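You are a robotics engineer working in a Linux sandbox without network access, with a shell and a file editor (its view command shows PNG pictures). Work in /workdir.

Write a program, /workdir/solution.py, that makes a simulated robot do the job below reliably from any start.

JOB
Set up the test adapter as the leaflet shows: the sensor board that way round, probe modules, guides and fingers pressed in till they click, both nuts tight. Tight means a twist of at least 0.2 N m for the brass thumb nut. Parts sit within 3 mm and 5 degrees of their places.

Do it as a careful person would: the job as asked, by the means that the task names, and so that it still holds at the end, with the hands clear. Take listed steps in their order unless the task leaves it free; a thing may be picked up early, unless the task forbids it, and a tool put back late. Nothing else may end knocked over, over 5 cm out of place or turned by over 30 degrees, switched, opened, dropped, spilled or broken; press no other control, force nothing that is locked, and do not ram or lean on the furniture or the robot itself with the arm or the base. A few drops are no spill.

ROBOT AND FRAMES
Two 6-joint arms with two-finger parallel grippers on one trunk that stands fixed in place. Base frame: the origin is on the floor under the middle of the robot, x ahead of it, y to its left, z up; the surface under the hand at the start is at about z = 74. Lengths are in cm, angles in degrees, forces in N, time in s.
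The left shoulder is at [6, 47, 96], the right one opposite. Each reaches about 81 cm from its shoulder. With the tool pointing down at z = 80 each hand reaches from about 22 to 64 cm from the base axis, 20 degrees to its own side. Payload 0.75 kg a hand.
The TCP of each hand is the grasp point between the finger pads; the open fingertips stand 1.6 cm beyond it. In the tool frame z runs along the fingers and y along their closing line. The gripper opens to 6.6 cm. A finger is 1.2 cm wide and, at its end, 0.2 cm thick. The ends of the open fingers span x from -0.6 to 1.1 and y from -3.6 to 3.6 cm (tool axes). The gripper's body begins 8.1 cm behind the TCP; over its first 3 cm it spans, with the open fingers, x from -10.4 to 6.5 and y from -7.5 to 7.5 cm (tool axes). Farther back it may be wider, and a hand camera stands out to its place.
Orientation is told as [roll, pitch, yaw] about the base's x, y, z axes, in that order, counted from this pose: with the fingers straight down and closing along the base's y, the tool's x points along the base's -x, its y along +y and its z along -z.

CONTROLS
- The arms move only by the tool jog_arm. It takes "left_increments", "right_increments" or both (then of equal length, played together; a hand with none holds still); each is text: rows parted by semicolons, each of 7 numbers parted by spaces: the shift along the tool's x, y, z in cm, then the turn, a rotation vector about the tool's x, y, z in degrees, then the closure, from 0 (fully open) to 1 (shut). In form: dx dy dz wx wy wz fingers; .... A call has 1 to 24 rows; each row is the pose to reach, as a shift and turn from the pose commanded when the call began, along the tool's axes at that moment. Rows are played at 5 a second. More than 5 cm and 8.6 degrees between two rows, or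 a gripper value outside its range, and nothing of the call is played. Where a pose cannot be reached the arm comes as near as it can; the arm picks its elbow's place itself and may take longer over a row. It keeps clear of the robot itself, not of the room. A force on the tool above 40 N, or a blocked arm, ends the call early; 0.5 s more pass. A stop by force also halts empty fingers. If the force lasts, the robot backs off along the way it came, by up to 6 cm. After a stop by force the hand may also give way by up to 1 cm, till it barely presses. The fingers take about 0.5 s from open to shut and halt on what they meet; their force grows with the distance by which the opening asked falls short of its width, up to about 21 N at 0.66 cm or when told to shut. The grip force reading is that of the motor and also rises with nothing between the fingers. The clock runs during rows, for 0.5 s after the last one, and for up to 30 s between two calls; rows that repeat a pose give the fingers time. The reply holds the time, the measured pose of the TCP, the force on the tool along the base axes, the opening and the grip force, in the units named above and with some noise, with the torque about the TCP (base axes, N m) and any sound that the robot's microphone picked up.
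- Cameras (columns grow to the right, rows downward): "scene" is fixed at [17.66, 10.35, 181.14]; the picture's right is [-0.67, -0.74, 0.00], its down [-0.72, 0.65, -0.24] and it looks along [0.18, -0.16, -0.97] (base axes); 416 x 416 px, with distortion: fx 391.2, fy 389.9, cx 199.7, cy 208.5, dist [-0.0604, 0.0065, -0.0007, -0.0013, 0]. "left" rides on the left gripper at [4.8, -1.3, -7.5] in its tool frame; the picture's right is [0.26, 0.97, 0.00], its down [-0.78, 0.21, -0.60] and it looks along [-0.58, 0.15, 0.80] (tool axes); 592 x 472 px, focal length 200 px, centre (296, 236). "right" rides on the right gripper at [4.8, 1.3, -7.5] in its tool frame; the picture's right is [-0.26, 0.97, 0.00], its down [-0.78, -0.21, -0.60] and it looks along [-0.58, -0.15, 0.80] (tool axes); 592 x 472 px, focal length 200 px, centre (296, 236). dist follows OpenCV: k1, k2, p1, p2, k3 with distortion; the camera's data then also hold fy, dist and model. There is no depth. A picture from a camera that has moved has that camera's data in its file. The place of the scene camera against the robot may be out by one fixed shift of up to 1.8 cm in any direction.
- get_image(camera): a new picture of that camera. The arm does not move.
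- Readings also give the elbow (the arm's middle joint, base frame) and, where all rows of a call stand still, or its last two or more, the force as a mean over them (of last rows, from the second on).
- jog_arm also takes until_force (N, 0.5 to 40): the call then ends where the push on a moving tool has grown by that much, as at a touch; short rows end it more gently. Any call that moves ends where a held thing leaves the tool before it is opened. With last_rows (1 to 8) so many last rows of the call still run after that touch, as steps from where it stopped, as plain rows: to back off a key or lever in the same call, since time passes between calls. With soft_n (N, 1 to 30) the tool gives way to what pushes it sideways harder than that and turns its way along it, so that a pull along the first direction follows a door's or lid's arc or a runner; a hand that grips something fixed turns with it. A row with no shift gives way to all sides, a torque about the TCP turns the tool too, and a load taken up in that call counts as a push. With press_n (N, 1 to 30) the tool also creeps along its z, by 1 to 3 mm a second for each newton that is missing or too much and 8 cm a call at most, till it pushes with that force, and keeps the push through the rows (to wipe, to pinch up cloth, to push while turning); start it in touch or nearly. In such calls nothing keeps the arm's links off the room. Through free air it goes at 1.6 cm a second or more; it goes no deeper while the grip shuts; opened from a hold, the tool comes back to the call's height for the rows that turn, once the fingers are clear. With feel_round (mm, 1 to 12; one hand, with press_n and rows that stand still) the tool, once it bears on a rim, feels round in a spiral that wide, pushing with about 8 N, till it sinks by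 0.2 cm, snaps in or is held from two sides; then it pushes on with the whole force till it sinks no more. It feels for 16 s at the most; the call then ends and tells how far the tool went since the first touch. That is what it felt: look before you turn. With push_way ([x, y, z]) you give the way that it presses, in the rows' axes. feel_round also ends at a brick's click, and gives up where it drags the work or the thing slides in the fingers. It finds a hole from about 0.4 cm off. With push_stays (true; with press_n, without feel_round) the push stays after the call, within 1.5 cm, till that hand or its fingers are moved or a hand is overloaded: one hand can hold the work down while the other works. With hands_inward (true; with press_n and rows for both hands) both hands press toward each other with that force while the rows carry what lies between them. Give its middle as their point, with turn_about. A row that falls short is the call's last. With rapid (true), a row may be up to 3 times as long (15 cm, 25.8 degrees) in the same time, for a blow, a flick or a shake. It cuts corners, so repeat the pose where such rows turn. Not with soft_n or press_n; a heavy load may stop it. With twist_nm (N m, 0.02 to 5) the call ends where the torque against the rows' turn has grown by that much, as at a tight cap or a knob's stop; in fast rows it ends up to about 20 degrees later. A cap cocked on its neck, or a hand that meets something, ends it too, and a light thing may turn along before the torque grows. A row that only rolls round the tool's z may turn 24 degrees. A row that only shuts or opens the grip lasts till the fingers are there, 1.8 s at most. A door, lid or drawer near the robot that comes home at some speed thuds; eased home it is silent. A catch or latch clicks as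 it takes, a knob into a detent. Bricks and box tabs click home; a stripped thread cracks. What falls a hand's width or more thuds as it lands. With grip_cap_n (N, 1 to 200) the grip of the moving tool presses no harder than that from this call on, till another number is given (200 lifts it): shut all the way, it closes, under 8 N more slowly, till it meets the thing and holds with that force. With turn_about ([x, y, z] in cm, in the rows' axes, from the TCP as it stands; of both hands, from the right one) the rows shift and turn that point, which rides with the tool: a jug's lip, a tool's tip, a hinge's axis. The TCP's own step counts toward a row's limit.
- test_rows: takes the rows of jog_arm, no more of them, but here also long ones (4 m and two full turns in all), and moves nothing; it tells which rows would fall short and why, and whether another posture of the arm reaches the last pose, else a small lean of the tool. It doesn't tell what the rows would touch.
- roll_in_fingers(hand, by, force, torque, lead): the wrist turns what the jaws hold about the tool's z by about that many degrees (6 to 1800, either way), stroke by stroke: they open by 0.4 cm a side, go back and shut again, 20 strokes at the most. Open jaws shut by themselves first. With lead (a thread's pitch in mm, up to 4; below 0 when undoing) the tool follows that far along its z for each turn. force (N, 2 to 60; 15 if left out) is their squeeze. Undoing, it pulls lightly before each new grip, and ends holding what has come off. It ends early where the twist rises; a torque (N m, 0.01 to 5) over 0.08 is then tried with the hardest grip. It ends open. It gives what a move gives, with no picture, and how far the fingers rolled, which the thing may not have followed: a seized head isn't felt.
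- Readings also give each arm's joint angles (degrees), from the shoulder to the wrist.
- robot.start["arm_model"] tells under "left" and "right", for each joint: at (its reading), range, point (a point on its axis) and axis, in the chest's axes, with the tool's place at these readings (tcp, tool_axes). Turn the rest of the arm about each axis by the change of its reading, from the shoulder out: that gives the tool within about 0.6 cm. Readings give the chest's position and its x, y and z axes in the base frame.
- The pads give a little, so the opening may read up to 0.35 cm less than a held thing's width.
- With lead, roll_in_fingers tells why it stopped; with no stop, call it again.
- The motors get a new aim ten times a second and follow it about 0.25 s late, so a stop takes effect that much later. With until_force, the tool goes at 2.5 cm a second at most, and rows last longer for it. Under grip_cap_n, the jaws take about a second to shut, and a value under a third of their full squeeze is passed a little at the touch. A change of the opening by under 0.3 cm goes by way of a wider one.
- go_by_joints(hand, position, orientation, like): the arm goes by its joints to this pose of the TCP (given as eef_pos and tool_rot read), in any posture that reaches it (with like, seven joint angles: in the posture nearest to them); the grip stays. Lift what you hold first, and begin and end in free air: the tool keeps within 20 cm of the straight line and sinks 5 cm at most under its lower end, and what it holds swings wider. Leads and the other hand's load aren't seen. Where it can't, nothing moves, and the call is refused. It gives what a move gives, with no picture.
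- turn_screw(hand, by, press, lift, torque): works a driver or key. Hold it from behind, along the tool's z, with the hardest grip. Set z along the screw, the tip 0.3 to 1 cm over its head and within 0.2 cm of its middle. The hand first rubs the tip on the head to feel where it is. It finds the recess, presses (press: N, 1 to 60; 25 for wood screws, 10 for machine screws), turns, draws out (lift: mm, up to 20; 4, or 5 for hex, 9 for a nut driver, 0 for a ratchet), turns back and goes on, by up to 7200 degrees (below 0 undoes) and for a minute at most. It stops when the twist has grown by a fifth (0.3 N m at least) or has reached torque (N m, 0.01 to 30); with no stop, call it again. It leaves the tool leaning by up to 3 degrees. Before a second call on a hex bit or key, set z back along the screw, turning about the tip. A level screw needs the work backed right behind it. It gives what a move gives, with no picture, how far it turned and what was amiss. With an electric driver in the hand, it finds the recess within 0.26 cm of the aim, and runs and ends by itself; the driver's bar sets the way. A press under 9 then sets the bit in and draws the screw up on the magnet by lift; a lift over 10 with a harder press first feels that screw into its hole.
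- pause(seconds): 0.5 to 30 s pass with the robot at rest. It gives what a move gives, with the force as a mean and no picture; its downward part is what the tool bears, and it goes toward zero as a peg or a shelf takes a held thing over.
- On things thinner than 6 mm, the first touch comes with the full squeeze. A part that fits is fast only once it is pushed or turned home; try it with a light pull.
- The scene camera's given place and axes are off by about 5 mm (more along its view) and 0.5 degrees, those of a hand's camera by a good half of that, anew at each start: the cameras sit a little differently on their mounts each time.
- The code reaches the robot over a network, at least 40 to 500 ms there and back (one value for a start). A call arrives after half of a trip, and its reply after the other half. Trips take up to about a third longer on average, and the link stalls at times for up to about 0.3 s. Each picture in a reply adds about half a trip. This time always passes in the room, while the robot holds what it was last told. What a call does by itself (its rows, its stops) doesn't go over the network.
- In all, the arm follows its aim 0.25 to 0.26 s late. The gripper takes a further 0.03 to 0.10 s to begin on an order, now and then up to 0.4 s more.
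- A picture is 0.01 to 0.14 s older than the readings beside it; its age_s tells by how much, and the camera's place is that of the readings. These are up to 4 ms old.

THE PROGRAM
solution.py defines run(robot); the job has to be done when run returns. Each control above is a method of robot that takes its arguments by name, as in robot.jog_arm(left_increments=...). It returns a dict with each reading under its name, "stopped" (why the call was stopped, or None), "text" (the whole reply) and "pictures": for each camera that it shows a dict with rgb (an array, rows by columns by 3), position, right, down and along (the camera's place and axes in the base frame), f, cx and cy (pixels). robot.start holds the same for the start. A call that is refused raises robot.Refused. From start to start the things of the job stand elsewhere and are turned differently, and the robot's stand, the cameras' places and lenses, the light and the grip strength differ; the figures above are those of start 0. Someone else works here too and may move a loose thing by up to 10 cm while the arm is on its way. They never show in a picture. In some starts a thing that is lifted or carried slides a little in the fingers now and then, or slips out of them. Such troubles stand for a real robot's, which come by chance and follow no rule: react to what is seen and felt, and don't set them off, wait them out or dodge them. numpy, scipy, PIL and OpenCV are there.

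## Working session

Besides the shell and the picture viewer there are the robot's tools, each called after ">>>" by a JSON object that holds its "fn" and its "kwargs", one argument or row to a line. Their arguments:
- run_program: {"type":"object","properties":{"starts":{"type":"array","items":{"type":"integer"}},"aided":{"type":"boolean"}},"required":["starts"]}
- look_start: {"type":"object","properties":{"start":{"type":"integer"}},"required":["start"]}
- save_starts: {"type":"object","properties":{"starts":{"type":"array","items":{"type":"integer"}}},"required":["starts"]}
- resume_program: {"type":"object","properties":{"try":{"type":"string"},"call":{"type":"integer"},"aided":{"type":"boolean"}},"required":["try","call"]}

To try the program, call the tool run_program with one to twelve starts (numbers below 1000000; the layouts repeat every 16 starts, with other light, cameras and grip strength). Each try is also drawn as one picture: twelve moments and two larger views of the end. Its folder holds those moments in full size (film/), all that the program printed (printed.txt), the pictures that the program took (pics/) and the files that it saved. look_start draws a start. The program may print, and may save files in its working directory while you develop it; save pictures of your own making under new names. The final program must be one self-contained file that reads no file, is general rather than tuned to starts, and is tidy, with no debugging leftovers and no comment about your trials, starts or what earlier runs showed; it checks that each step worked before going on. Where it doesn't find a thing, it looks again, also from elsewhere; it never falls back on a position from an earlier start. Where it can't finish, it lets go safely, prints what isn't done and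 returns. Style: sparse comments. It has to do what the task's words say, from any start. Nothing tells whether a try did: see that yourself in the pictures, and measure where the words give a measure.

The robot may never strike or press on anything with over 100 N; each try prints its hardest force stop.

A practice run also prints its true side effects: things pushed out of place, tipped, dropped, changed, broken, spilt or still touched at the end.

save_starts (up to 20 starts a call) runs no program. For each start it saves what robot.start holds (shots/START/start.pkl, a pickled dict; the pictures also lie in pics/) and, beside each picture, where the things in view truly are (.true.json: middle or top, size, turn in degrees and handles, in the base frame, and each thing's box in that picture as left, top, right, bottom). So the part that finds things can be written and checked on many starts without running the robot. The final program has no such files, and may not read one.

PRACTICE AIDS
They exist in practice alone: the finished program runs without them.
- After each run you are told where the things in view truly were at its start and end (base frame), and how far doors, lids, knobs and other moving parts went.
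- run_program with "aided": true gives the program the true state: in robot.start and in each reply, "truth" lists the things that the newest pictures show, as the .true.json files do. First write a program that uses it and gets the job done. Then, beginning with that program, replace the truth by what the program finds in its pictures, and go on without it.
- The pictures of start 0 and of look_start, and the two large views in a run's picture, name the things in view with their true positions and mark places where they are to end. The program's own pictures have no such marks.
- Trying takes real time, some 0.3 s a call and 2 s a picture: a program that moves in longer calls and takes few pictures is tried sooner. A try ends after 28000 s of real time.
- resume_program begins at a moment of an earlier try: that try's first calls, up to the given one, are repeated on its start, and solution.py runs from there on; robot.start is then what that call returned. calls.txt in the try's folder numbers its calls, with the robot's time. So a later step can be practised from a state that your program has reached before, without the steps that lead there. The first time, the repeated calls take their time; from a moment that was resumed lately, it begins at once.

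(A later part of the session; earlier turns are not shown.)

```bash
cd /workdir && cat src/b_vision.py src/b_wcolour.py src/d_parts.py
```

```text
# ------------------------------------------------------- edge-based vision

class Shape:
    """A part as the camera sees it: edges to match and solids that hide them."""

    def __init__(self):
        self.lines, self.rings, self.rods, self.boxes, self.drums = [], [], [], [], []

    def line(self, a, b, weight=1.0):
        self.lines.append(np.r_[a, b, weight])
        return self

    def rect(self, centre, size, z, weight=1.0):
        corners = [(centre[0] + i * size[0] / 2, centre[1] + j * size[1] / 2, z)
                   for i, j in ((-1, -1), (1, -1), (1, 1), (-1, 1))]
        for k in range(4):
            self.line(corners[k], corners[k - 1], weight)
        return self

    def solid(self, centre, size, z0, z1):
        self.boxes.append(np.array([[centre[0] - size[0] / 2, centre[1] - size[1] / 2, z0],
                                    [centre[0] + size[0] / 2, centre[1] + size[1] / 2, z1]]))
        return self

    def box(self, centre, size, z0, z1, top=1.0, sides=1.0, foot=1.0):
        if top:
            self.rect(centre, size, z1, top)
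        if foot:
            self.rect(centre, size, z0, foot)
        for i in (-1, 1) if sides else ():
            for j in (-1, 1):
                x, y = centre[0] + i * size[0] / 2, centre[1] + j * size[1] / 2
                self.line((x, y, z0), (x, y, z1), sides)
        return self.solid(centre, size, z0, z1)

    def ring(self, centre, radius, z, weight=1.0):
        self.rings.append(np.r_[centre, z, radius, weight])
        return self

    def drum(self, centre, radius, z0, z1, top=1.0, sides=1.0, foot=1.0, flare=0.0):
        if top:
            self.ring(centre, radius + flare, z1, top)
        if foot:
            self.ring(centre, radius, z0, foot)
        if sides:
            self.rods.append(np.r_[centre, z0, z1, radius, flare, sides])
        self.drums.append(np.r_[centre, z0, z1, radius])
        return self

    def add(self, other, at=(0, 0, 0), weight=1.0):
        x, y, z = at
        if weight:
            self.lines += [(v + [x, y, z, x, y, z, 0]) * [1, 1, 1, 1, 1, 1, weight] for v in other.lines]
            self.rings += [(v + [x, y, z, 0, 0]) * [1, 1, 1, 1, weight] for v in other.rings]
            self.rods += [(v + [x, y, z, z, 0, 0, 0]) * [1, 1, 1, 1, 1, 1, weight] for v in other.rods]
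        self.boxes += [v + [x, y, z] for v in other.boxes]
        self.drums += [v + [x, y, z, z, 0] for v in other.drums]
        return self

    def samples(self, eye, pitch):
        """Edge points, tangents and weights, about pitch radians apart as seen from the eye."""
        lines = list(self.lines)
        for x, y, z0, z1, r, flare, w in self.rods:
            d, level = eye[:2] - (x, y), r + flare * (eye[2] - z0) / (z1 - z0)
            if norm(d) > abs(level) * 1.05:
                for s in (-1, 1):
                    a = np.arctan2(d[1], d[0]) + s * np.arccos(level / norm(d))
                    out = np.array([np.cos(a), np.sin(a)])
                    lines.append(np.r_[(x, y) + r * out, z0, (x, y) + (r + flare) * out, z1, w])
        out = []
        if lines:
            L = np.array(lines)
            a, d = L[:, :3], L[:, 3:6] - L[:, :3]
            sight = a + d / 2 - eye
            span = np.linalg.norm(np.cross(d, sight), axis=1) / (sight ** 2).sum(1)
            count = np.clip((span / pitch).astype(int), 0, 60)
            k = np.repeat(np.arange(len(L)), count)
            t = (np.arange(len(k)) - np.repeat(np.cumsum(count) - count, count) + 0.75) / (count[k] + 0.5)
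            out.append(np.c_[a[k] + d[k] * t[:, None], d[k] / np.linalg.norm(d[k], axis=1)[:, None], L[k, 6]])
        for x, y, z, r, w in self.rings:
            n = int(np.clip(2 * np.pi * r / norm(eye - (x, y, z)) / pitch, 8, 80))
            c, s = np.cos(np.arange(n) * 2 * np.pi / n), np.sin(np.arange(n) * 2 * np.pi / n)
            out.append(np.c_[x + r * c, y + r * s, np.full(n, z), -s, c, np.zeros(n), np.full(n, w)])
        out = np.vstack(out)
        return out[:, :3], out[:, 3:6], out[:, 6]

    def hides(self, eye, points, grow):
        """Which points lie behind the solids, grown by that much."""
        ray = points - eye
        ray = np.where(np.abs(ray) < 1e-9, 1e-9, ray)
        hidden = np.zeros(len(points), bool)
        if self.boxes:
            B = np.array(self.boxes)
            t0 = (B[:, None, 0] - grow - eye) / ray
            t1 = (B[:, None, 1] + grow - eye) / ray
            enter, leave = np.minimum(t0, t1).max(2), np.maximum(t0, t1).min(2)
            hidden |= ((enter < leave) & (enter < 1) & (leave > 0)).any(0)
        for x, y, z0, z1, r in self.drums:
            o = eye[:2] - (x, y)
            a, b = (ray[:, :2] ** 2).sum(1), ray[:, :2] @ o
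            root = np.sqrt(np.maximum(b * b - a * (o @ o - (r + grow) ** 2), 0))
            t0, t1 = (z0 - grow - eye[2]) / ray[:, 2], (z1 + grow - eye[2]) / ray[:, 2]
            enter = np.maximum((-b - root) / a, np.minimum(t0, t1))
            leave = np.minimum((-b + root) / a, np.maximum(t0, t1))
            hidden |= (enter < leave) & (enter < 1) & (leave > 0)
        return hidden


class View:
    """One picture; pose is the camera's frame (right, down, along)."""

    def __init__(self, picture):
        self.rgb = np.ascontiguousarray(picture['rgb'][:, :, :3])
        self.image = cv2.GaussianBlur(self.rgb.astype(np.float32), (0, 0), 0.6)
        self.light = cv2.GaussianBlur((self.rgb.astype(np.float32) / 255) ** 2.2, (0, 0), 0.6)
        self.focal = np.array([picture['f'], picture.get('fy', picture['f'])], float)
        self.centre = np.array([picture['cx'], picture['cy']], float) - 0.5
        self.dist = picture.get('dist')
        u, _, vt = np.linalg.svd(np.array([picture['right'], picture['down'], picture['along']], float).T)
        self.pose = frame(picture['position'], u @ vt)
        self.free = np.zeros(self.rgb.shape[:2], np.uint8)
        self.free[3:-3, 3:-3] = 1

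    def pixels(self, local):
        xy = local[..., :2] / np.maximum(local[..., 2:], 0.3)
        if self.dist is not None:
            k1, k2, p1, p2, k3 = self.dist
            x, y = np.clip(xy[..., 0], -1.2, 1.2), np.clip(xy[..., 1], -1.2, 1.2)
            r2 = x * x + y * y
            k = 1 + r2 * (k1 + r2 * (k2 + r2 * k3))
            xy = np.stack([x * k + 2 * p1 * x * y + p2 * (r2 + 2 * x * x),
                           y * k + p1 * (r2 + 2 * y * y) + 2 * p2 * x * y], -1)
        return xy * self.focal + self.centre

    def project(self, points):
        return self.pixels(apply(inv(self.pose), points))

    def sees(self, uv):
        h, w = self.free.shape
        uv = np.rint(uv).astype(int)
        return self.free[np.clip(uv[..., 1], 0, h - 1), np.clip(uv[..., 0], 0, w - 1)] > 0


def read(image, uv):
    uv = np.asarray(uv, np.float32)
    return cv2.remap(image, uv[..., 0], uv[..., 1], cv2.INTER_LINEAR, borderMode=cv2.BORDER_REPLICATE)


class Fit:
    """A fitted pose, its information matrix, and how well the picture bears it out."""

    def __init__(self, pose, info, share, count):
        self.pose, self.info, self.share, self.count = pose, info, share, count


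def visible_edges(view, shape, T, others=(), pitch=4.0):
    eye = apply(inv(T), view.pose[:3, 3])
    points, tangents, weights = shape.samples(eye, pitch / view.focal[0])
    local = apply(inv(view.pose) @ T, points)
    keep = (local[:, 2] > 1.5) & view.sees(view.pixels(local))
    points, tangents, weights = points[keep], tangents[keep], weights[keep]
    keep = ~shape.hides(eye, points, -0.025)
    for other, place in others:
        keep &= ~other.hides(apply(inv(place), view.pose[:3, 3]), apply(inv(place) @ T, points), 0.08)
    return points[keep], tangents[keep], weights[keep]


def edge_normals(view, C, points, tangents):
    uv = view.pixels(apply(C, points))
    along = view.pixels(apply(C, points + 0.02 * tangents)) - uv
    along /= np.maximum(np.linalg.norm(along, axis=1), 1e-9)[:, None]
    return uv, along[:, ::-1] * [1, -1]


def edge_offsets(view, uv, normals, reach):
    """Distance to the likeliest image edge along each normal, and its strength.

    The lens blurs light, not pixel values, so an edge lies where the light changes fastest.
    """
    steps = np.arange(-reach - 2, reach + 2.01, 0.5)
    spots = uv[:, None] + steps[None, :, None] * normals[:, None]
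    side = (normals[:, ::-1] * [1, -1])[:, None] * 1.3
    light = sum(read(view.light, spots + k * side) for k in (-1, 0, 1)) / 3
    g = np.sqrt(((light[:, 4:] - light[:, :-4]) ** 2).mean(2)) * view.sees(spots[:, 2:-2])
    level = ((light[:, 5:-1] + light[:, 1:-5]).mean(2) / 2 + 1e-4) ** (1 / 2.2)
    size = g[:, 1:-1] * 58 / (level + 0.02) ** 1.2 / (0.35 + 1.7 * level)
    peak = (g[:, 1:-1] >= g[:, :-2]) & (g[:, 1:-1] > g[:, 2:]) & (g[:, :-2] > 0) & (g[:, 2:] > 0)
    merit = peak * size / (size + 8) * np.exp(-0.5 * (steps[3:-3] / (0.7 * reach)) ** 2)
    k, n = merit.argmax(1), np.arange(len(g))
    a, b, c = g[n, k], g[n, k + 1], g[n, k + 2]
    offset = steps[k + 3] + 0.25 * np.clip((a - c) / np.minimum(a - 2 * b + c, -1e-9), -1, 1)
    return offset, np.where(merit.max(1) > 0, np.clip((size[n, k] - 1.2) / 4, 0, 1), 0)


def edge_jacobian(view, C, points, normals):
    """Change of the edge offsets per cm and degree along the shape's own axes."""
    local = apply(C, points)
    n = normals * view.focal
    g = np.c_[n, -(n * local[:, :2]).sum(1) / local[:, 2]] / local[:, 2:] @ C[:3, :3]
    return np.c_[g, np.radians(np.cross(points, g))]


def refine(view, shape, T, prior, info, others=(), reaches=(6, 4, 3, 2, 2)):
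    """Pulls the shape onto the picture's edges; prior and info say what was known."""
    share, count, total = 0.0, 0, info
    for reach in reaches:
        points, tangents, weights = visible_edges(view, shape, T, others)
        if len(points) < 6:
            return Fit(T, info, 0.0, 0)
        C = inv(view.pose) @ T
        uv, normals = edge_normals(view, C, points, tangents)
        offset, strength = edge_offsets(view, uv, normals, reach)
        J = edge_jacobian(view, C, points, normals)
        back, step = between(T, prior), np.zeros(6)
        for scale in (reach, reach / 2, max(reach / 4, 0.6), max(reach / 4, 0.6)):
            w = 0.7 * weights * strength / (1 + ((offset - J @ step) / scale) ** 2) ** 2
            total = J.T @ (J * w[:, None]) + info
            step = np.linalg.solve(total, J.T @ (w * offset) + info @ back)
        T = nudge(T, step)
        hit = weights * strength * np.exp(-0.5 * ((offset - J @ step) / 0.8) ** 2)
        share, count = float(hit.sum() / weights.sum()), float(hit.sum())
    return Fit(T, total, share, count)


def spread(*sigmas):
    return np.diag(1 / np.square(np.hstack(sigmas).astype(float)))


def carried(info, D):
    """Information about a frame, told along the axes of the frame D within it."""
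    R, p = D[:3, :3], D[:3, 3]
    A = np.zeros((6, 6))
    A[:3, :3] = A[3:, 3:] = R
    A[:3, 3:] = np.radians(np.cross(p, R.T).T)
    return A.T @ info @ A


def edge_field(view):
    """Per direction, how well an edge of that direction is borne out near each pixel."""
    if not hasattr(view, 'field'):
        dx, dy = (cv2.Sobel(view.image, cv2.CV_32F, i, 1 - i, scale=1 / 8) for i in (1, 0))
        xx, xy, yy = (dx * dx).mean(2), (dx * dy).mean(2), (dy * dy).mean(2)
        size = np.sqrt(xx + yy) / (0.35 + view.image.mean(2) / 150)
        angle = 0.5 * np.arctan2(2 * xy, xx - yy)
        strength = np.clip((size - 1.2) / 5, 0, 1)
        view.field = np.array([
            cv2.GaussianBlur(cv2.dilate((strength * np.cos(angle - k * np.pi / 12) ** 12).astype(np.float32),
                                        np.ones((3, 3), np.uint8)), (0, 0), 1.2) for k in range(12)])
        view.field[:, view.free == 0] = 0.3
    return view.field


def locate(view, shape, prior, info, others=(), tries=3):
    """Searches the prior's range for the pose whose edges match best, then refines it."""
    points, tangents, weights = visible_edges(view, shape, prior, others, pitch=6.0)
    if len(points) < 6:
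        return Fit(prior, info, 0.0, 0)
    field, rng = edge_field(view), np.random.default_rng(1)
    pick = rng.permutation(len(points))[:160]
    points, tangents, weights = points[pick], tangents[pick], weights[pick]
    C = inv(view.pose) @ prior
    normals = edge_normals(view, C, points, tangents)[1]
    bins = np.rint(np.arctan2(normals[:, 1], normals[:, 0]) * 12 / np.pi).astype(int) % 12
    root = np.linalg.cholesky(np.linalg.inv(info))

    def merit(z):
        steps = z @ root.T
        turns = Rotation.from_rotvec(steps[:, 3:], degrees=True).as_matrix()
        uv = np.rint(view.pixels(apply(C, points @ turns.transpose(0, 2, 1) + steps[:, None, :3]))).astype(int)
        found = field[bins, np.clip(uv[..., 1], 0, field.shape[1] - 1), np.clip(uv[..., 0], 0, field.shape[2] - 1)]
        return found @ weights / weights.sum() - 0.004 * (z ** 2).sum(1)

    z = np.vstack([np.zeros(6), rng.normal(size=(1500, 6))])
    z = z[np.argsort(-merit(z))[:24]]
    for width in (0.4, 0.3, 0.2, 0.12, 0.07):
        trial = z[:, None] + width * rng.normal(size=(len(z), 40, 6))
        trial[:, 0] = z
        scores = merit(trial.reshape(-1, 6)).reshape(len(z), -1)
        z = trial[np.arange(len(z)), scores.argmax(1)][np.argsort(-scores.max(1))]
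    starts = [prior]
    for candidate in z:
        T = nudge(prior, root @ candidate)
        gaps = [np.abs(view.project(apply(T, points)) - view.project(apply(S, points))).mean() for S in starts]
        if min(gaps) > 1.5 and len(starts) <= tries:
            starts.append(T)
    fits = [refine(view, shape, T, prior, info, others, (5, 3, 2, 2)) for T in starts]
    return max(fits, key=lambda f: f.share * min(1.0, f.count / max(g.count for g in fits) + 0.2 if f.count else 0)
               - 0.003 * between(prior, f.pose) @ info @ between(prior, f.pose))


# ----------------------------------------------------- colour-based vision
# Colours are told against the green mat, which takes out the light and the camera's cast.

HUES = {'red': (-6, 0.35), 'brown': (-43, 0.25), 'orange': (-42, 0.6), 'yellow': (-79, 0.38), 'green': (-149, 0.48),
        'blue': (117, 0.26)}


def step_up(value, low, high):
    return np.clip((value - low) / (high - low), 0, 1)


def shade(view, colour):
    """How much each pixel looks like that colour."""
    if not hasattr(view, 'tones'):
        log = np.log(view.image + 8)
        some = log[::4, ::4].reshape(-1, 3)
        green = (some[:, 1] > some[:, 0] + 0.12) & (some[:, 1] > some[:, 2] - 0.02) & (some[:, 1] > 3.9)
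        log -= np.median(some[green], 0) if green.sum() > 50 else np.log([112, 145, 122]).astype(np.float32)
        view.tones, view.shades = (log[..., 0] - log[..., 1], log[..., 2] - log[..., 1], log.mean(2)), {}
    if colour not in view.shades:
        red, blue, light = view.tones
        depth = np.hypot(red - 0.23, blue - 0.14)
        if colour in HUES:
            hue, least = HUES[colour]
            off = wrap(np.degrees(np.arctan2(blue - 0.14, red - 0.23)) - hue)
            likeness = step_up(depth, 0.7 * least, 1.2 * least) * step_up(np.abs(off), 30, 15)
        elif colour == 'mat':
            likeness = step_up(np.hypot(red, blue), 0.17, 0.1) * step_up(light, -0.9, -0.65)
        elif colour == 'black':
            likeness = step_up(light, -0.3, -0.6) * step_up(depth, 0.3, 0.18)
        else:
            likeness = step_up(light, *((0.0, 0.25) if colour == 'white' else (-0.75, -0.5))) * step_up(depth, 0.21, 0.13)
        view.shades[colour] = np.where(view.free > 0, likeness, 0.3).astype(np.float32)
    return view.shades[colour]


def tint(view, colour, points):
    """The mean likeness to a colour at the points (last but one axis)."""
    uv = view.project(points)
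    flat = uv.reshape(-1, uv.shape[-2], 2)
    found = [read(shade(view, colour), part) for part in np.array_split(flat, len(flat) // 30000 + 1)]
    return np.vstack(found).mean(1).reshape(uv.shape[:-2])


def patch(centre, size, z, count=(3, 3)):
    xs, ys = (c + s * ((np.arange(n) + 0.5) / n - 0.5) for c, s, n in zip(centre, size, count))
    return corners(xs, ys, (z,))


def rim(centre, size, z, count=16):
    turn = (np.arange(count) + 0.5) * 2 * np.pi / count
    way = np.c_[np.cos(turn), np.sin(turn)]
    return np.c_[centre + way / np.abs(way).max(1)[:, None] * size / 2, np.full(count, z)]


def likeness(view, spots, places, turn):
    """How well a pattern of coloured spots, turned like that, fits at each of the places."""
    total = 0.0
    for colour, points, weight in spots:
        found = tint(view, colour, places[:, None] + points @ turn.T)
        total = total + (weight * found if weight > 0 else -weight * (1 - found))
    return total / sum(abs(weight) for _, _, weight in spots)


def hunt(view, spots, area, z, yaws, count=1):
    """The poses in an area (middle, half size) at which a pattern fits best, with their scores."""
    colour, points, _ = spots[0]
    size = np.ptp(points[:, :2], axis=0).max()
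    pitch = float(np.clip(size / 7, 0.35, 1.2))
    places = corners(*(np.arange(c - h, c + h + 1e-6, pitch) for c, h in zip(*area)), (z,))
    places = places[tint(view, colour, places[:, None] + np.vstack([points[::3] @ rz(a).T for a in (0, 60, 120)])) > 0.2]
    if not len(places):
        return []
    scores = np.array([likeness(view, spots, places, rz(yaw)) for yaw in yaws])
    found, around = [], corners((-1, 0, 1), (-1, 0, 1), (0,))
    while len(found) < count and scores.max() > 0.35:
        i, k = np.unravel_index(scores.argmax(), scores.shape)
        place, yaw, turn = places[k], yaws[i], np.ptp(yaws[:2]) / 2
        for scale in (0.6, 0.4, 0.25, 0.15):
            near, turns = place + around * pitch * scale, yaw + turn * scale * np.array([0, -2, 2])
            tried = np.array([likeness(view, spots, near, rz(a)) for a in turns])
            i, k = np.unravel_index(tried.argmax(), tried.shape)
            place, yaw = near[k], turns[i]
        found.append((float(tried.max()), frame(place, rz(yaw))))
        scores[:, np.linalg.norm(places - place, axis=1) < max(1.6, size / 2)] = 0
    return found


# ----------------------------------------------------------------- the parts
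# Each frame has x across the thing, y along it to the left, and z = 0 at the face it rests on.

STUD, STUD_TOP = 9.5, 8.4
SHORT, PLATE, TALL, BRIDGE = 1.8, 0.8, 3.0, 1.0


def base_shape():
    shape = Shape().box((0, 0), (8.97, 22.92), -2.2, 0, foot=0, sides=0.4)
    for k in range(6):
        shape.rect((0, (2.5 - k) * 1.9), (2.01, 1.23), 0, 0.7)
    for i in (-1, 1):
        shape.drum((0, i * STUD), 0.395, 0, 6.5, top=0, foot=0.5).drum((0, i * STUD), 0.36, 6.5, STUD_TOP, foot=0)
        shape.box((0, i * 12.57), (2.38, 2.2), -2.2, -1.7, foot=0, sides=0)
    return shape


def module_shape():
    shape = Shape().box((0, 0), (2.59, 1.49), 0, 1.39, top=0.5).box((0, 0), (1.8, 1.0), -0.67, 0, top=0)
    return shape.solid((0, 0), (1.6, 0.6), 1.39, 2.5)


def guide_shape():
    shape = Shape().solid((0, 0), (3.18, 1.18), 0, 1.0).solid((0, 0), (3.18, 0.45), 0, 1.57)
    shape.solid((0, 0), (1.9, 0.55), -0.6, 0)
    outline = [(-0.59, 0), (-0.59, 1.0), (-0.22, 1.57), (0.22, 1.57), (0.59, 1.0), (0.59, 0)]
    for k, (y, z) in enumerate(outline):
        shape.line((-1.59, y, z), (1.59, y, z), 1.0 if z < 0.5 else 0.6)
        for x in (-1.59, 1.59):
            shape.line((x, y, z), (x, *outline[k - 1]))
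    return shape


def tube_shape(radius, height):
    return Shape().drum((0, 0), radius, 0, height).ring((0, 0), 0.45, height, 0.6)


def nut_shape():
    return Shape().drum((0, 0), 1.25, 0.4, 1.4).drum((0, 0), 0.75, 0, 0.4, 0, 0, 0).ring((0, 0), 0.42, 1.4, 0.6)


def carrier_shape():
    shape = Shape().box((0, 0), (5.6, 21.6), 0, PLATE, foot=0.6).rect((0, 0), (3.08, 11.52), PLATE)
    shape.boxes.clear()
    for i in (-1, 1):
        shape.solid((0, i * 8.28), (5.6, 5.04), 0, PLATE).solid((i * 2.17, 0), (1.26, 12.0), 0, PLATE)
        shape.rect((0, i * 6.84), (2.02, 0.66), PLATE).ring((0, i * STUD), 0.43, PLATE)
        shape.line((i * 2.81, -6.1, 1.25), (i * 2.81, 6.1, 1.25), 0.4).solid((i * 2.6, 0), (0.4, 12.3), PLATE, 1.2)
    return shape


def board_shape():
    shape = Shape().box((0, 0), (4.6, 12.4), 0, 0.16, foot=0.3, sides=0)
    return shape.box((0, 0), (2.39, 3.0), 0.16, 1.56, foot=0.6).box((0, -5.42), (3.17, 0.79), 0.16, 1.16)


def bridge_shape():
    shape = Shape().box((0, 0), (3.6, 21.6), 0, BRIDGE, foot=0.6)
    for y, radius in ((-STUD, 0.43), (-4.2, 0.32), (0, 0.32), (4.2, 0.32), (STUD, 0.43)):
        shape.ring((0, y), radius, BRIDGE)
    return shape


def pin_shape(length):
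    shape = Shape().drum((0, 0), 0.78, 0, 1.4, foot=0.7).drum((0, 0), 0.28, 0.55 - length, 0, top=0, foot=0)
    return shape.drum((0, 0), 0.1, -length, 0.55 - length, top=0, sides=2.0, foot=1.0, flare=0.18)


def tray_shape():
    return Shape().box((0, 0), (9.97, 17.95), 0, 1.2, foot=0.6)


def block_shape():
    return Shape().box((0, 0), (5.0, 12.0), 0, 4.2, foot=0.6)


def leaflet_shape():
    shape = Shape()
    for k in range(3):
        shape.solid((0.4 + 3.5 * k, 0), (0.6, 42), 7 * k, 7 * k + 7)
    return shape
```

```bash
cd /workdir && cat src/e_plan.py src/f_bench.py
```

```text
# ------------------------------------------------------------ grips and room

PAD = np.array([0.5, 0.0, 1.3])
TIP_CORNERS = np.array([(-0.6, 0.0, 1.66), (1.1, 0.0, 1.66)])


def hull(points):
    return np.asarray(points), np.unique(ConvexHull(points).equations.round(5), axis=0)


FINGER = [hull(np.vstack([corners((-0.6, 1.1), (0, 0.22), (1.66,)), corners((-2.8, 2.5), (0.4, 2.95), (-4.3, -5.9))])),
          hull(SLIDE)]
BODY = [hull(corners(*span)) for span in (
    ((-2.3, 2.1), (-7.6, 7.6), (-9.9, -7.3)), ((2.0, 6.6), (0.1, 2.9), (-9.4, -6.8)),
    ((-4.0, 3.2), (-3.4, 3.4), (-23.0, -9.8)), ((-11.5, -4.0), (-2.5, 2.5), (-13.7, -9.3)))]


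def skin(shape):
    """Points on the edges and faces of a shape's solids."""
    if not hasattr(shape, 'skin'):
        points = []
        for low, high in shape.boxes:
            for axis in range(3):
                for step in (0.2, 0.7):
                    spans = [np.linspace(a, b, int((b - a) / step) + 2) if (k == axis) == (step < 0.5) else (a, b)
                             for k, (a, b) in enumerate(zip(low, high))]
                    points.append(corners(*spans))
        for x, y, z0, z1, r in shape.drums:
            turn = np.linspace(0, 2 * np.pi, int(r * 20) + 4)
            points += [np.c_[x + r * np.cos(turn), y + r * np.sin(turn), np.full(len(turn), z)]
                       for z in np.linspace(z0, z1, int((z1 - z0) / 0.35) + 2)]
        shape.skin = np.vstack(points)
    return shape.skin


def distance_to(shape, points):
    nearest = np.full(len(points), np.inf)
    for low, high in shape.boxes:
        nearest = np.minimum(nearest, np.maximum(low - points, points - high).max(1))
    for x, y, z0, z1, r in shape.drums:
        aside = np.hypot(points[:, 0] - x, points[:, 1] - y) - r
        nearest = np.minimum(nearest, np.max([aside, z0 - points[:, 2], points[:, 2] - z1], 0))
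    return nearest


class Room:
    """The solids of some things and the table, to keep the hand clear of."""

    def __init__(self, placed):
        self.placed = placed
        self.points = np.vstack([np.zeros((1, 3))] + [apply(T, skin(shape)) for shape, T in placed])

    def clearance(self, side, T, width):
        """How far the fingers and the hand's body are from the nearest solid."""
        local = apply(inv(T), self.points)
        local = local[(np.abs(local[:, 1]) < 10) & (np.abs(local[:, 0] + 2.5) < 11.5) & (local[:, 2] < 4)]
        near = local[(np.abs(local[:, 0]) < 4) & (local[:, 2] > -9)]
        near[:, 1] = np.abs(near[:, 1]) - width / 2
        back = local[local[:, 2] < -4] * [1, -1 if side == 'left' else 1, 1]
        fingers, body = (min([3.0] + [(points @ faces[:, :3].T + faces[:, 3]).max(1).min() for _, faces in hulls
                                      if len(points)]) for points, hulls in ((near, FINGER), (back, BODY)))
        tips = apply(T, np.vstack([on_finger(FINGER[0][0], width, sign) for sign in (-1, 1)]))
        for shape, pose in self.placed:
            if norm(pose[:2, 3] - T[:2, 3]) < 16:
                fingers = min(fingers, distance_to(shape, apply(inv(pose), tips)).min())
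        mirrored = np.vstack([points for points, _ in BODY]) * [1, -1 if side == 'left' else 1, 1]
        return min(fingers, tips[:, 2].min() - TABLE), min(body, apply(T, mirrored)[:, 2].min() - TABLE)

    def distance(self, shape, T):
        """How far a shape at that pose is from the nearest solid."""
        near = self.points[np.abs(self.points - T[:3, 3]).max(1) < np.abs(skin(shape)).max() * 1.5 + 5]
        return min(5.0, distance_to(shape, apply(inv(T), near)).min()) if len(near) else 5.0


class Grip:
    """A way to hold a thing: the tool's pose in the thing's frame, and the width between the pads."""

    def __init__(self, point, floor, heading, tilt, width, cost, back):
        R = leaning(heading, tilt)
        place = point - (R @ PAD + back * rz(heading)[:, 0])[:2]
        self.pose = frame(np.r_[place, floor - (TIP_CORNERS @ R.T)[:, 2].min()], R)
        self.heading, self.tilt, self.width, self.cost = heading, tilt, width, cost + (tilt / 45) ** 4


def grips(floor, heading, width, cost=0.0, point=(0.0, 0.0), back=0.0, tilts=range(15, 56, 4)):
    """Grips at all tilts; floor is the height of the fingers' lowest corner."""
    return [Grip(np.array(point), floor, heading, tilt, width, cost, back) for tilt in tilts]


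def strain(arm, T):
    """How awkward a pose is for the arm; endless where it is out of reach."""
    if not 20 < norm(wrist_of(arm.side, T)) < 62.5:
        return np.inf
    q = arm.joints(T)
    margin = np.minimum(q - LIMITS[:, 0], LIMITS[:, 1] - q).min()
    if margin < 0:
        return np.inf
    return (max(0, 40 - q[2]) / 10) ** 2 + (max(0, 20 - abs(q[4])) / 10) ** 2 + max(0, 1 - margin / 5) \
        + (q[3] / 130) ** 2 + (q[5] / 170) ** 2


def tightness(fingers, body):
    if fingers < -0.1 or body < 0.3:
        return np.inf
    return 4 * max(0, 0.3 - fingers) + 15 * max(0, -fingers) + 2 * max(0, 1.2 - body) ** 2


def stance(arm, kind, pose, grip, room, spare, rise, bound=np.inf):
    """The cheapest tool pose for this grip on a thing at that pose, with its cost."""
    poses = [pose @ turn @ grip.pose for turn in kind.turns]
    best = bound, None
    for cost, T in sorted(((strain(arm, T), T) for T in poses), key=lambda option: option[0]):
        if cost >= best[0]:
            break
        cost = max(cost, strain(arm, shifted(T, rise * UP)))
        cost += tightness(*room.clearance(arm.side, T, grip.width + spare)) if cost < best[0] else 0
        best = (cost, T) if cost < best[0] else best
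    return best if best[1] is not None else (np.inf, None)


# --------------------------------------------------------- kinds and their seats

class Rest:
    """A way for a thing to lie; pose leads from a level frame on its support to the thing's own."""

    def __init__(self, pose, spots, grips, span, steady=True):
        self.pose, self.spots, self.grips, self.span, self.steady = pose, spots, grips, span, steady


class Kind:
    """A sort of part: its shape, the turns that leave it the same, and the ways it can lie, upright first."""

    def __init__(self, name, shape, spots, grips=(), turns=(0, 180), steady=True):
        self.name, self.shape, self.turns = name, shape, [frame(turn=rz(angle)) for angle in turns]
        self.round, self.foot = len(turns) > 2, -skin(shape)[:, 2].min()
        span = 0 if self.round else 360 // len(turns)
        self.rests = [Rest(frame(self.foot * UP), [(colour, points + self.foot * UP, weight)
                                                   for colour, points, weight in spots], grips, span, steady)]

    def fallen(self, colour, size, turns):
        """Adds the ways in which a small part of that body size may lie after a fall."""
        for turn in turns:
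            middle = turn @ (0, 0, size[2] / 2)
            pose = frame(np.r_[-middle[:2], -(skin(self.shape) @ turn.T)[:, 2].min()], turn)
            extent, height = np.abs(turn @ size), middle[2] + pose[2, 3]
            inverted, own = turn[2, 2] < -0.5, []
            for heading in (0, 90, 180, 270):
                along = abs(rz(heading)[:, 1] @ turn[:, 2]) > 0.5
                if not along or np.ptp(skin(self.shape)[:, 2]) < size[2] + 0.1:
                    own += grips(max(0.12, height - 0.8), heading, np.abs(rz(heading)[:, 1]) @ extent, 1.0 * along,
                                 tilts=range(-43, 56, 7))
            for grip in own:
                grip.pose = inv(pose) @ grip.pose
            self.rests.append(Rest(pose, blob(colour, extent[:2], height), own,
                                   0 if inverted and self.round else 180 if inverted else 360, not inverted))
        return self


class Thing:
    """A part on the table; astray tells that it isn't where pose says."""

    def __init__(self, kind, pose, holder=None):
        self.kind, self.pose, self.holder, self.rest = kind, pose, holder, kind.rests[0]
        self.astray = self.done = False


def blob(colour, size, z):
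    """The coloured spots of a small part."""
    around = rim((0, 0), np.add(size, 1.7), z)
    return [(colour, patch((0, 0), np.multiply(size, 0.85), z), 2.0), (colour, around, -1.0), ('mat', around, 0.5)]


def slab(colour, size, z, inner=None):
    """The coloured spots of a large part."""
    inner = patch((0, 0), size, z, (3, 10)) if inner is None else inner
    return [(colour, inner, 2.0), ('mat', rim((0, 0), np.add(size, 2.2), z / 2, 24), 1.0)]


ROUND = range(-180, 180, 12)
ON_SIDE, ON_END, INVERTED = rx(90), ry(90), rx(180)
POCKETS = corners((-2.9, 2.9), (7.2, 2.4, -2.4, -7.2), (1.2,))
STANDS = corners((0,), (4.5, 0, -4.5), (4.2,))

LEAFLET = Kind('leaflet', leaflet_shape(), [
    ('white', patch((2.5, 0), (3, 40), 0, (3, 16)), 2.0), ('mat', patch((-1.2, 0), (0, 40), 0, (1, 16)), 1.5),
    ('mat', corners((1.0,), (-24, -23, 23, 24), (0,)), 0.7)], turns=(0,))
BASE = Kind('base', base_shape(), [('white', patch((0, 0), (9, 23), 0, (4, 10)), 2.0),
                                   ('mat', rim((0, 0), np.array([11.5, 25.5]), -1, 24), 1.5)])
TRAY = Kind('tray', tray_shape(), slab('black', (10, 18), 1.2, np.vstack([
    patch((0, 0), (0, 18), 1.2, (1, 8)), patch((0, 0), (10, 14.4), 1.2, (4, 3))])))
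STAND = Kind('finger stand', block_shape(), slab('black', (5.8, 12.8), 4.0, corners((-1.8, 1.8), range(-5, 6, 2), (3.6,)))
             + [('black', STANDS + 1.3 * UP, -0.4)])
CARRIER = Kind('carrier', carrier_shape(), slab('white', (5.6, 21.6), PLATE, np.vstack([
    corners((-1.9, 0, 1.9), (-10, -8.3, -6.6, 6.6, 8.3, 10), (PLATE,)), corners((-2.2, 2.2), range(-4, 5, 2), (PLATE,))]))
    + [('white', patch((0, 0), (0, 10), 0.4, (1, 5)), -0.7)],
    grips(0.1, 0, 5.04, point=(0, 8.28)) + grips(0.1, 0, 5.04, point=(0, -8.28)))
BOARD = Kind('sensor board', board_shape(), [
    ('green', corners((-1.5, 0, 1.5), (-3.7, -2.5, 2.3, 3.8, 5.3), (0.16,)), 2.0),
    ('green', rim((0, 0), np.array([6.2, 14]), 0), -1.0), ('white', patch((0, 0), (2, 2.6), 1.5, (2, 2)), 0.5),
    ('blue', patch((0, -5.4), (3, 0), 1, (3, 1)), 1.0)],
    sum((grips(0.4, heading + half, width, cost) for half in (0, 180)
         for heading, width, cost in ((0, 3.0, 0), (90, 2.4, 0), (38.6, 3.84, 0.5), (-38.6, 3.84, 0.5))), []), (0,))
BAR = Kind('bar', bridge_shape(), slab('brown', (3.6, 21.6), BRIDGE),
           sum((grips(0.1, 90, 3.6, 0.3 * s, (0, -s)) for s in (0, 2, 3, 4, 6)), []))
MODULE_GRIPS = grips(1.6, 0, 0.6, back=-0.1) + grips(1.6, 90, 1.6, 2.5, back=-0.2) \
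    + grips(1.6, 64, 1.7, 1.5, back=-0.2) + grips(1.6, -64, 1.7, 1.5, back=-0.2)
RED, BLUE, YELLOW = (Kind(colour + ' probe module', module_shape(), blob(colour, (2.6, 1.5), 0.7), MODULE_GRIPS)
                     .fallen(colour, (2.6, 1.5, 1.4), (ON_SIDE, ON_END, INVERTED)) for colour in ('red', 'blue', 'yellow'))
GUIDE = Kind('guide', guide_shape(), blob('black', (3.2, 1.2), 0.7), grips(0.15, 0, 1.2) + grips(0.2, 90, 3.2)
             + grips(0.15, 69.6, 3.39, 0.5) + grips(0.15, -69.6, 3.39, 0.5)).fallen('black', (3.2, 1.2, 1.2), (ON_SIDE, ON_END))
SHORT_SLEEVE = Kind('short sleeve', tube_shape(0.82, SHORT), blob('black', (1.6, 1.6), 0.9), grips(0.4, 0, 1.64),
                    ROUND).fallen('black', (1.64, 1.64, SHORT), (ON_SIDE,))
TALL_SLEEVE = Kind('tall sleeve', tube_shape(0.82, TALL), [
    ('white', rim((0, 0), np.ones(2), TALL, 8), 2.0), ('white', rim((0, 0), np.full(2, 3.2), TALL), -1.0),
    ('mat', rim((0, 0), np.full(2, 4.4), 1.5), 0.5)], grips(1.3, 0, 1.64), ROUND).fallen('grey', (1.64, 1.64, TALL), (ON_SIDE,))
NUT = Kind('nut', nut_shape(), blob('yellow', (2.3, 2.3), 0.9), grips(0.3, 0, 2.5), ROUND) \
    .fallen('yellow', (2.5, 2.5, 1.4), (ON_SIDE, INVERTED))
WHITE_PIN, ORANGE_PIN = (Kind(name + ' finger', pin_shape(length), blob(colour, (1.5, 1.5), 0.9), grips(0.25, 0, 1.6), ROUND, False)
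                         .fallen(colour, (1.6, 1.6, 1.4), (ON_SIDE, INVERTED))
                         for name, colour, length in (('white', 'grey', 3.8), ('orange', 'orange', 2.4)))


class Seat:
    """A part's place on the base plate.

    The part may first touch at entry above it, is led down by reach from there, and is in its hole once it
    has sunk by depth. The fingers need room down to release above the seat.
    """

    def __init__(self, kind, y, z, way, entry, reach, depth, release=0.0, host=None):
        self.kind, self.pose, self.way, self.host = kind, frame((0, y, z)), way, host
        self.entry, self.reach, self.depth, self.release = entry, reach, depth, release
        self.thing, self.filled = None, False


def leaflet_steps():
    deck, top = SHORT + PLATE, SHORT + PLATE + TALL + BRIDGE
    return [
        [Seat(kind, (2.5 - k) * 1.9, 0, 'click', 0.7, 0.1, 0.22)
         for k, kind in enumerate((RED, BLUE, YELLOW, YELLOW, RED, BLUE))],
        [Seat(SHORT_SLEEVE, y, 0, 'thread_on', STUD_TOP, 0.6, 0.35, 0.1) for y in (-STUD, STUD)],
        [Seat(CARRIER, 0, SHORT, 'span', STUD_TOP - SHORT, 0.5, 0.3, 0.3)],
        [Seat(GUIDE, y, deck, 'click', 0.6, 0.1, 0.22, host=CARRIER) for y in (-6.84, 6.84)],
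        [Seat(BOARD, 0, deck, 'lay', 1.6, 1.65, 1.35, host=CARRIER)],
        [Seat(TALL_SLEEVE, y, deck, 'thread_on', STUD_TOP - deck, 0.6, 0.35, 0.1) for y in (-STUD, STUD)],
        [Seat(BAR, 0, top - BRIDGE, 'span', STUD_TOP - top + BRIDGE, 0.5, 0.3, 0.3)],
        [Seat(NUT, y, top, 'thread_on', STUD_TOP - top, 0.6, 0.3, 0.8) for y in (-STUD, STUD)],
        [Seat(kind, y, top, 'click', kind.foot, 0.6, 0.4, host=BAR)
         for kind, y in ((WHITE_PIN, 4.2), (ORANGE_PIN, 0), (WHITE_PIN, -4.2))]]


# ---------------------------------------------------------- finding the parts

WORK_AREA = ((53.0, -5.0), (28.0, 52.0))
ASIDE = frame((24, -56, 100), leaning(-25, 5))
BASE_VIEWS = (((-6.5, -10, 16), 30, 15), ((-4.5, -4, 14), 0, 35), ((-1.5, -12, 12), 80, 30))
SWEEP = ((48, -11), (48, 6), (50, -30), (66, -36), (50, 26), (34, -22), (34, -2), (34, 20), (64, 22), (45, -48))
TOPS = {TRAY: 1.2, STAND: 4.2, BASE: 0.0, CARRIER: PLATE, BOARD: 0.16, BAR: BRIDGE}
RACK = TABLE + 1.2


class Bench:
    """Keeps track of the things on the table, looks for them, and leads the hands clear of them."""

    def __init__(self, robot):
        self.robot, self.things, self.heard = robot, [], []
        self.arms = [Arm(robot, side, self.heard) for side in ('left', 'right')]
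        self.hold = self.active = self.rig = self.scene = None
        self.scene_shift = np.zeros(3)

    def every(self, kind):
        return [thing for thing in self.things if thing.kind is kind]

    def placed(self, *skip):
        skip += (self.hold.thing,) if self.hold else ()
        return [(thing.kind.shape, thing.pose) for thing in self.things
                if thing not in skip and not thing.astray and not (thing.holder and thing.holder.astray)]

    def in_view(self, *skip):
        return self.placed(*skip) + ([(self.hold.thing.kind.shape, self.hold.place)] if self.hold else [])

    def go(self, arm, T):
        """Travels to T at the lowest height that keeps the hand and its load clear."""
        if self.active not in (None, arm):
            self.go(self.active, sided(self.active.side, ASIDE))
        self.active = arm
        if arm.lost:
            arm.regain()
        room, hold = Room(self.placed()), self.hold
        parts = [TIP_CORNERS] + ([apply(hold.pose, skin(hold.thing.kind.shape)[::5])] if hold else [])
        hang = max(pose[2, 3] - apply(pose, np.vstack(parts))[:, 2].min() for pose in (arm.pose, T))

        def leeway(q):
            pose = forward(arm.side, q + arm.errors[:6])
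            fingers, body = room.clearance(arm.side, pose, arm.width)
            return min(fingers, body - 0.3, room.distance(hold.thing.kind.shape, pose @ hold.pose) if hold else 1.0)

        wanted = min(1.0, leeway(arm.q) - 0.1, leeway(arm.joints(T)) - 0.1)
        close = norm(gap(arm.pose, T)[:2]) < 3 and norm(gap(arm.pose, T)[3:]) < 20
        best = -np.inf, None
        for floor in (0.0, 81.0, 83.5, 86.0, 89.0, 94.0)[not close:]:
            path = arm.way(T, floor + hang)
            least = min(leeway((a + b) / 2) for a, b in zip(path, path[1:]))
            least = min([least] + [leeway(q) for q in path])
            best = (least, path) if least > best[0] + 0.1 else best
            if least >= wanted:
                break
        dbg('go', arm.side, T[:3, 3], 'floor', floor, 'least %.2f wanted %.2f' % (best[0], wanted), len(path))
        if best[0] < min(wanted, 0.0) - 0.2:
            raise Halt('the %s hand has no free way' % arm.side)
        arm.follow(best[1])

    def overview(self):
        """A scene picture with both arms out of the way."""
        if self.active:
            self.go(self.active, sided(self.active.side, ASIDE))
        self.active = None
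        self.scene = View(self.robot.get_image(camera='scene')['pictures']['scene'])
        self.scene.pose = shifted(self.scene.pose, self.scene_shift)
        return self.scene

    def vantage(self, place, height=21.0):
        """Takes a hand camera over that place on the table; returns the arm, or None if it is out of reach."""
        for arm in sorted(self.arms, key=lambda a: norm(sided(a.side, frame(SHOULDER))[:2, 3] - place) - 8 * (a is self.active)):
            way = unit(np.r_[place - sided(arm.side, frame(SHOULDER))[:2, 3], 0])
            for tilt in (5, 12, 19, 26, 33):
                R = leaning(np.degrees(np.arctan2(way[1], way[0])), tilt)
                eye = np.r_[place, TABLE + height] - way * height * np.tan(np.radians(tilt + 17))
                T = frame(eye - R @ arm.nominal[:3, 3], R)
                if strain(arm, T) < 2.5 and min(Room(self.placed()).clearance(arm.side, T, OPEN)) > 1.5:
                    arm.fingers(OPEN, 1)
                    self.go(arm, T)
                    return arm
        return None

    def outlooks(self, places):
        for place in places:
            arm = self.vantage(np.array(place, float))
            if arm:
                yield arm, arm.look(), (place, (14, 14))

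    def supports(self, kind, area):
        """The levels on which a thing may lie in that area: height, part of the area, and what carries it."""
        levels = [(TABLE, area, None)] + ([(RACK, area, None)] if kind in (CARRIER, BOARD, BAR) else [])
        for thing in self.things:
            if thing.kind in TOPS and not thing.astray and kind not in (TRAY, STAND):
                outline = apply(thing.pose, skin(thing.kind.shape))[:, :2]
                low = np.maximum(outline.min(0), np.subtract(*area))
                high = np.minimum(outline.max(0), np.add(*area))
                if (high > low).all():
                    levels.append((thing.pose[2, 3] + TOPS[thing.kind], ((low + high) / 2, (high - low) / 2), thing))
        return levels

    def proposals(self, view, kind, area, rests, levels):
        """Poses at which the colours fit a thing of that kind and no known thing is in the way, best first."""
        others, found = self.placed(), []
        room, middle = Room(others), skin(kind.shape).mean(0, keepdims=True)
        for rest in rests:
            yaws = np.arange(0, max(rest.span, 1), 6 if np.ptp(skin(kind.shape)) > 10 else 15)
            for z, part, support in levels:
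                for score, level in hunt(view, rest.spots, part, z, yaws, 5):
                    pose = level @ rest.pose
                    under = apply(inv(support.pose), level[:3, 3][None]) if support else None
                    if support and distance_to(support.kind.shape, under)[0] > 0.3:
                        continue
                    hidden = any(shape.hides(apply(inv(T), view.pose[:3, 3]), apply(inv(T) @ pose, middle), 0)[0]
                                 for shape, T in others)
                    if score > 0.55 and not hidden and room.distance(kind.shape, shifted(pose, 0.3 * UP)) > -0.35:
                        found.append((score, rest, pose))
        return sorted(found, key=lambda option: -option[0])

    def fit(self, arm, view, shape, pose, rest, own, others):
        """Fits a shape that lies near that pose; own is the doubt about it in its level frame."""
        cov = self.rig.doubt(arm, pose) + np.linalg.inv(carried(spread(own), rest.pose))
        return locate(view, shape, pose, np.linalg.inv(cov), others)

    def spot(self, arm, view, kind, area, rests, levels):
        """The thing of that kind that colours and edges bear out best in a hand camera's view, or None."""
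        best = 1.2, None
        for score, rest, pose in self.proposals(view, kind, area, rests, levels)[:7]:
            turn = 0.01 if not rest.span else 3 if kind in TOPS else 9
            fit = self.fit(arm, view, kind.shape, pose, rest, (0.35, 0.35, 0.05, 0.5, 0.5, turn), self.placed())
            dbg('  cand', kind.name, kind.rests.index(rest), pose[:3, 3], 'score %.2f share %.2f n %d' % (score, fit.share, fit.count))
            if fit.share > 0.35 and fit.count > 5 and score + fit.share > best[0]:
                best = score + fit.share, (rest, fit.pose)
        dbg(snap('spot', view, [(kind.shape, best[1][1])] if best[1] else []))
        return best[1]

    def shift(self, thing, pose):
        """Moves a thing in the record, with what it holds."""
        for other in self.things:
            if other.holder is thing:
                other.pose = pose @ inv(thing.pose) @ other.pose
        thing.pose = pose

    def find(self, thing):
        """Looks for a thing that has gone astray: near its last place first, then all over the table."""
        kind, last = thing.kind, thing.pose[:2, 3]
        around = [last + step for step in ((0, 0), (-9, 0), (0, -10), (0, 10), (7, 0))]
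        for arm, view, area in self.outlooks(around + sorted(SWEEP, key=lambda place: norm(place - last))):
            found = self.spot(arm, view, kind, area, kind.rests, self.supports(kind, area))
            if found:
                thing.rest, thing.astray = found[0], False
                self.shift(thing, min((found[1] @ turn for turn in kind.turns[:1 if kind.round else 2]),
                                      key=lambda T: norm(between(thing.pose, T)[3:])))
                return
        raise Halt('the %s is nowhere to be seen' % kind.name)

    def sight(self, arm, thing):
        """Measures a thing, with its holder, from close by; marks it as astray if it isn't there."""
        view, main = arm.look(), thing.holder or thing
        shape, kids = Shape().add(main.kind.shape), [other for other in self.things if other.holder is main]
        for kid in kids:
            shape.add(kid.kind.shape, apply(inv(main.pose), kid.pose[:3, 3]))
        tip, turn = (0.12 if main.rest is main.kind.rests[0] else 2.0), (2.0 if main.kind in TOPS else 6.0)
        fit = self.fit(arm, view, shape, main.pose, main.rest,
                       (0.6, 0.6, 0.04, tip, tip, turn if main.rest.span else 0.01), self.placed(main, *kids))
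        colour, points, _ = thing.rest.spots[0]
        pose = fit.pose @ inv(main.pose) @ thing.pose
        points = apply(pose @ inv(thing.rest.pose), points)
        points = points[view.sees(view.project(points))]
        match = tint(view, colour, points[None])[0] if len(points) else 0.0
        dbg('sight', thing.kind.name, 'share %.2f n %d tint %.2f' % (fit.share, fit.count, match), between(main.pose, fit.pose), snap('sight', view, [(shape, fit.pose)]))
        if fit.share < (0.42 if kids or main.kind in TOPS else 0.3) or (match < 0.2 and not kids):
            main.astray = True
            raise Halt('the %s is not where it was' % main.kind.name)
        self.shift(main, fit.pose)
        if match < 0.2:
            thing.astray, thing.holder = True, None
            raise Halt('the %s is not in its holder' % thing.kind.name)

    def calibrate(self, base):
        self.rig = Rig(self.arms, base)
        for arm in self.arms:
            known, good = self.rig.learn_mount(arm, self.robot.start['pictures'][arm.side]), 0
            for place, heading, tilt in BASE_VIEWS * 2:
                T = sided(arm.side, frame(place, leaning(heading, tilt)))
                self.go(arm, shifted(T, self.rig.base()[:3, 3]))
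                picture = self.robot.get_image(camera=arm.side)['pictures'][arm.side]
                known = known or self.rig.learn_mount(arm, picture)
                good += self.rig.learn_base(arm, arm.view_of(picture), BASE.shape) is not None
                dbg('calib', arm.side, known, good, arm.errors, self.rig.state[24:])
                if good == len(BASE_VIEWS):
                    break
            if good < 2:
                raise Halt('the %s camera cannot make out the base plate' % arm.side)
        self.scene_shift = (self.rig.base()[:3, 3] - base[:3, 3]) * [1, 1, 0]
        self.scene.pose = shifted(self.scene.pose, self.scene_shift)

    def add(self, kind, pose, rest=None):
        thing = Thing(kind, pose if kind.round or len(kind.turns) < 2 or abs(yaw_of(pose)) < 90 else pose @ kind.turns[1])
        thing.rest = rest or thing.rest
        self.things.append(thing)
        dbg('found', kind.name, pose[:3, 3], '%.1f' % yaw_of(thing.pose))
        return thing

    def fill(self, view, holder, places, kinds, height):
        """Shares the kinds out among a holder's places by the colours seen there."""
        spots = apply(holder.pose, places[:, None] + patch((0, 0), (1.0, 1.0), height))
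        match = np.array([tint(view, kind.rests[0].spots[0][0], spots) for kind in kinds])
        for k, i in zip(*linear_sum_assignment(-match)):
            self.things.append(Thing(kinds[k], holder.pose @ frame(places[i]), holder))
        dbg('fill', [(kinds[k].name[:3], i, '%.2f' % match[k, i]) for k, i in zip(*linear_sum_assignment(-match))])

    def survey(self):
        """Finds the base plate, calibrates the arms on it, and finds every part."""
        for arm in self.arms:
            self.go(arm, sided(arm.side, ASIDE))
        for _ in range(3):
            found = self.proposals(self.overview(), BASE, WORK_AREA, BASE.rests, [(TABLE, WORK_AREA, None)])
            if found and found[0][0] > 0.8:
                break
        if not found:
            raise Halt('the base plate is nowhere to be seen')
        base = self.add(BASE, found[0][2])
        self.calibrate(base.pose)
        base.pose = self.rig.base()
        missing = [LEAFLET, TRAY, STAND, CARRIER, BOARD, BAR, NUT, NUT]
        for kind in list(missing):
            z = RACK if kind in (CARRIER, BOARD, BAR) else TABLE
            found = self.proposals(self.scene, kind, WORK_AREA, kind.rests[:1], [(z, WORK_AREA, None)])
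            dbg('scene', kind.name, ['%.2f' % f[0] for f in found])
            if found and found[0][0] > 0.8:
                self.stock(self.scene, self.add(kind, found[0][2]))
                missing.remove(kind)
        missing = [kind for kind in missing if kind is not LEAFLET] + 2 * [SHORT_SLEEVE] + 2 * [TALL_SLEEVE]
        dbg(snap('scene', self.scene, self.placed()))
        for arm, view, area in self.outlooks(SWEEP):
            for kind in list(missing):
                levels = [(RACK if kind in (CARRIER, BOARD, BAR) else TABLE, area, None)]
                found = self.spot(arm, view, kind, area, kind.rests[:1], levels)
                if found:
                    self.stock(view, self.add(kind, found[1]))
                    missing.remove(kind)
            if not missing:
                return
        raise Halt('not found: ' + ', '.join(kind.name for kind in missing))

    def stock(self, view, thing):
        if thing.kind is TRAY:
            self.fill(view, thing, POCKETS, 2 * [RED, BLUE, YELLOW, GUIDE], 0.9)
        if thing.kind is STAND:
            self.fill(view, thing, STANDS, [WHITE_PIN, WHITE_PIN, ORANGE_PIN], 1.2)
```

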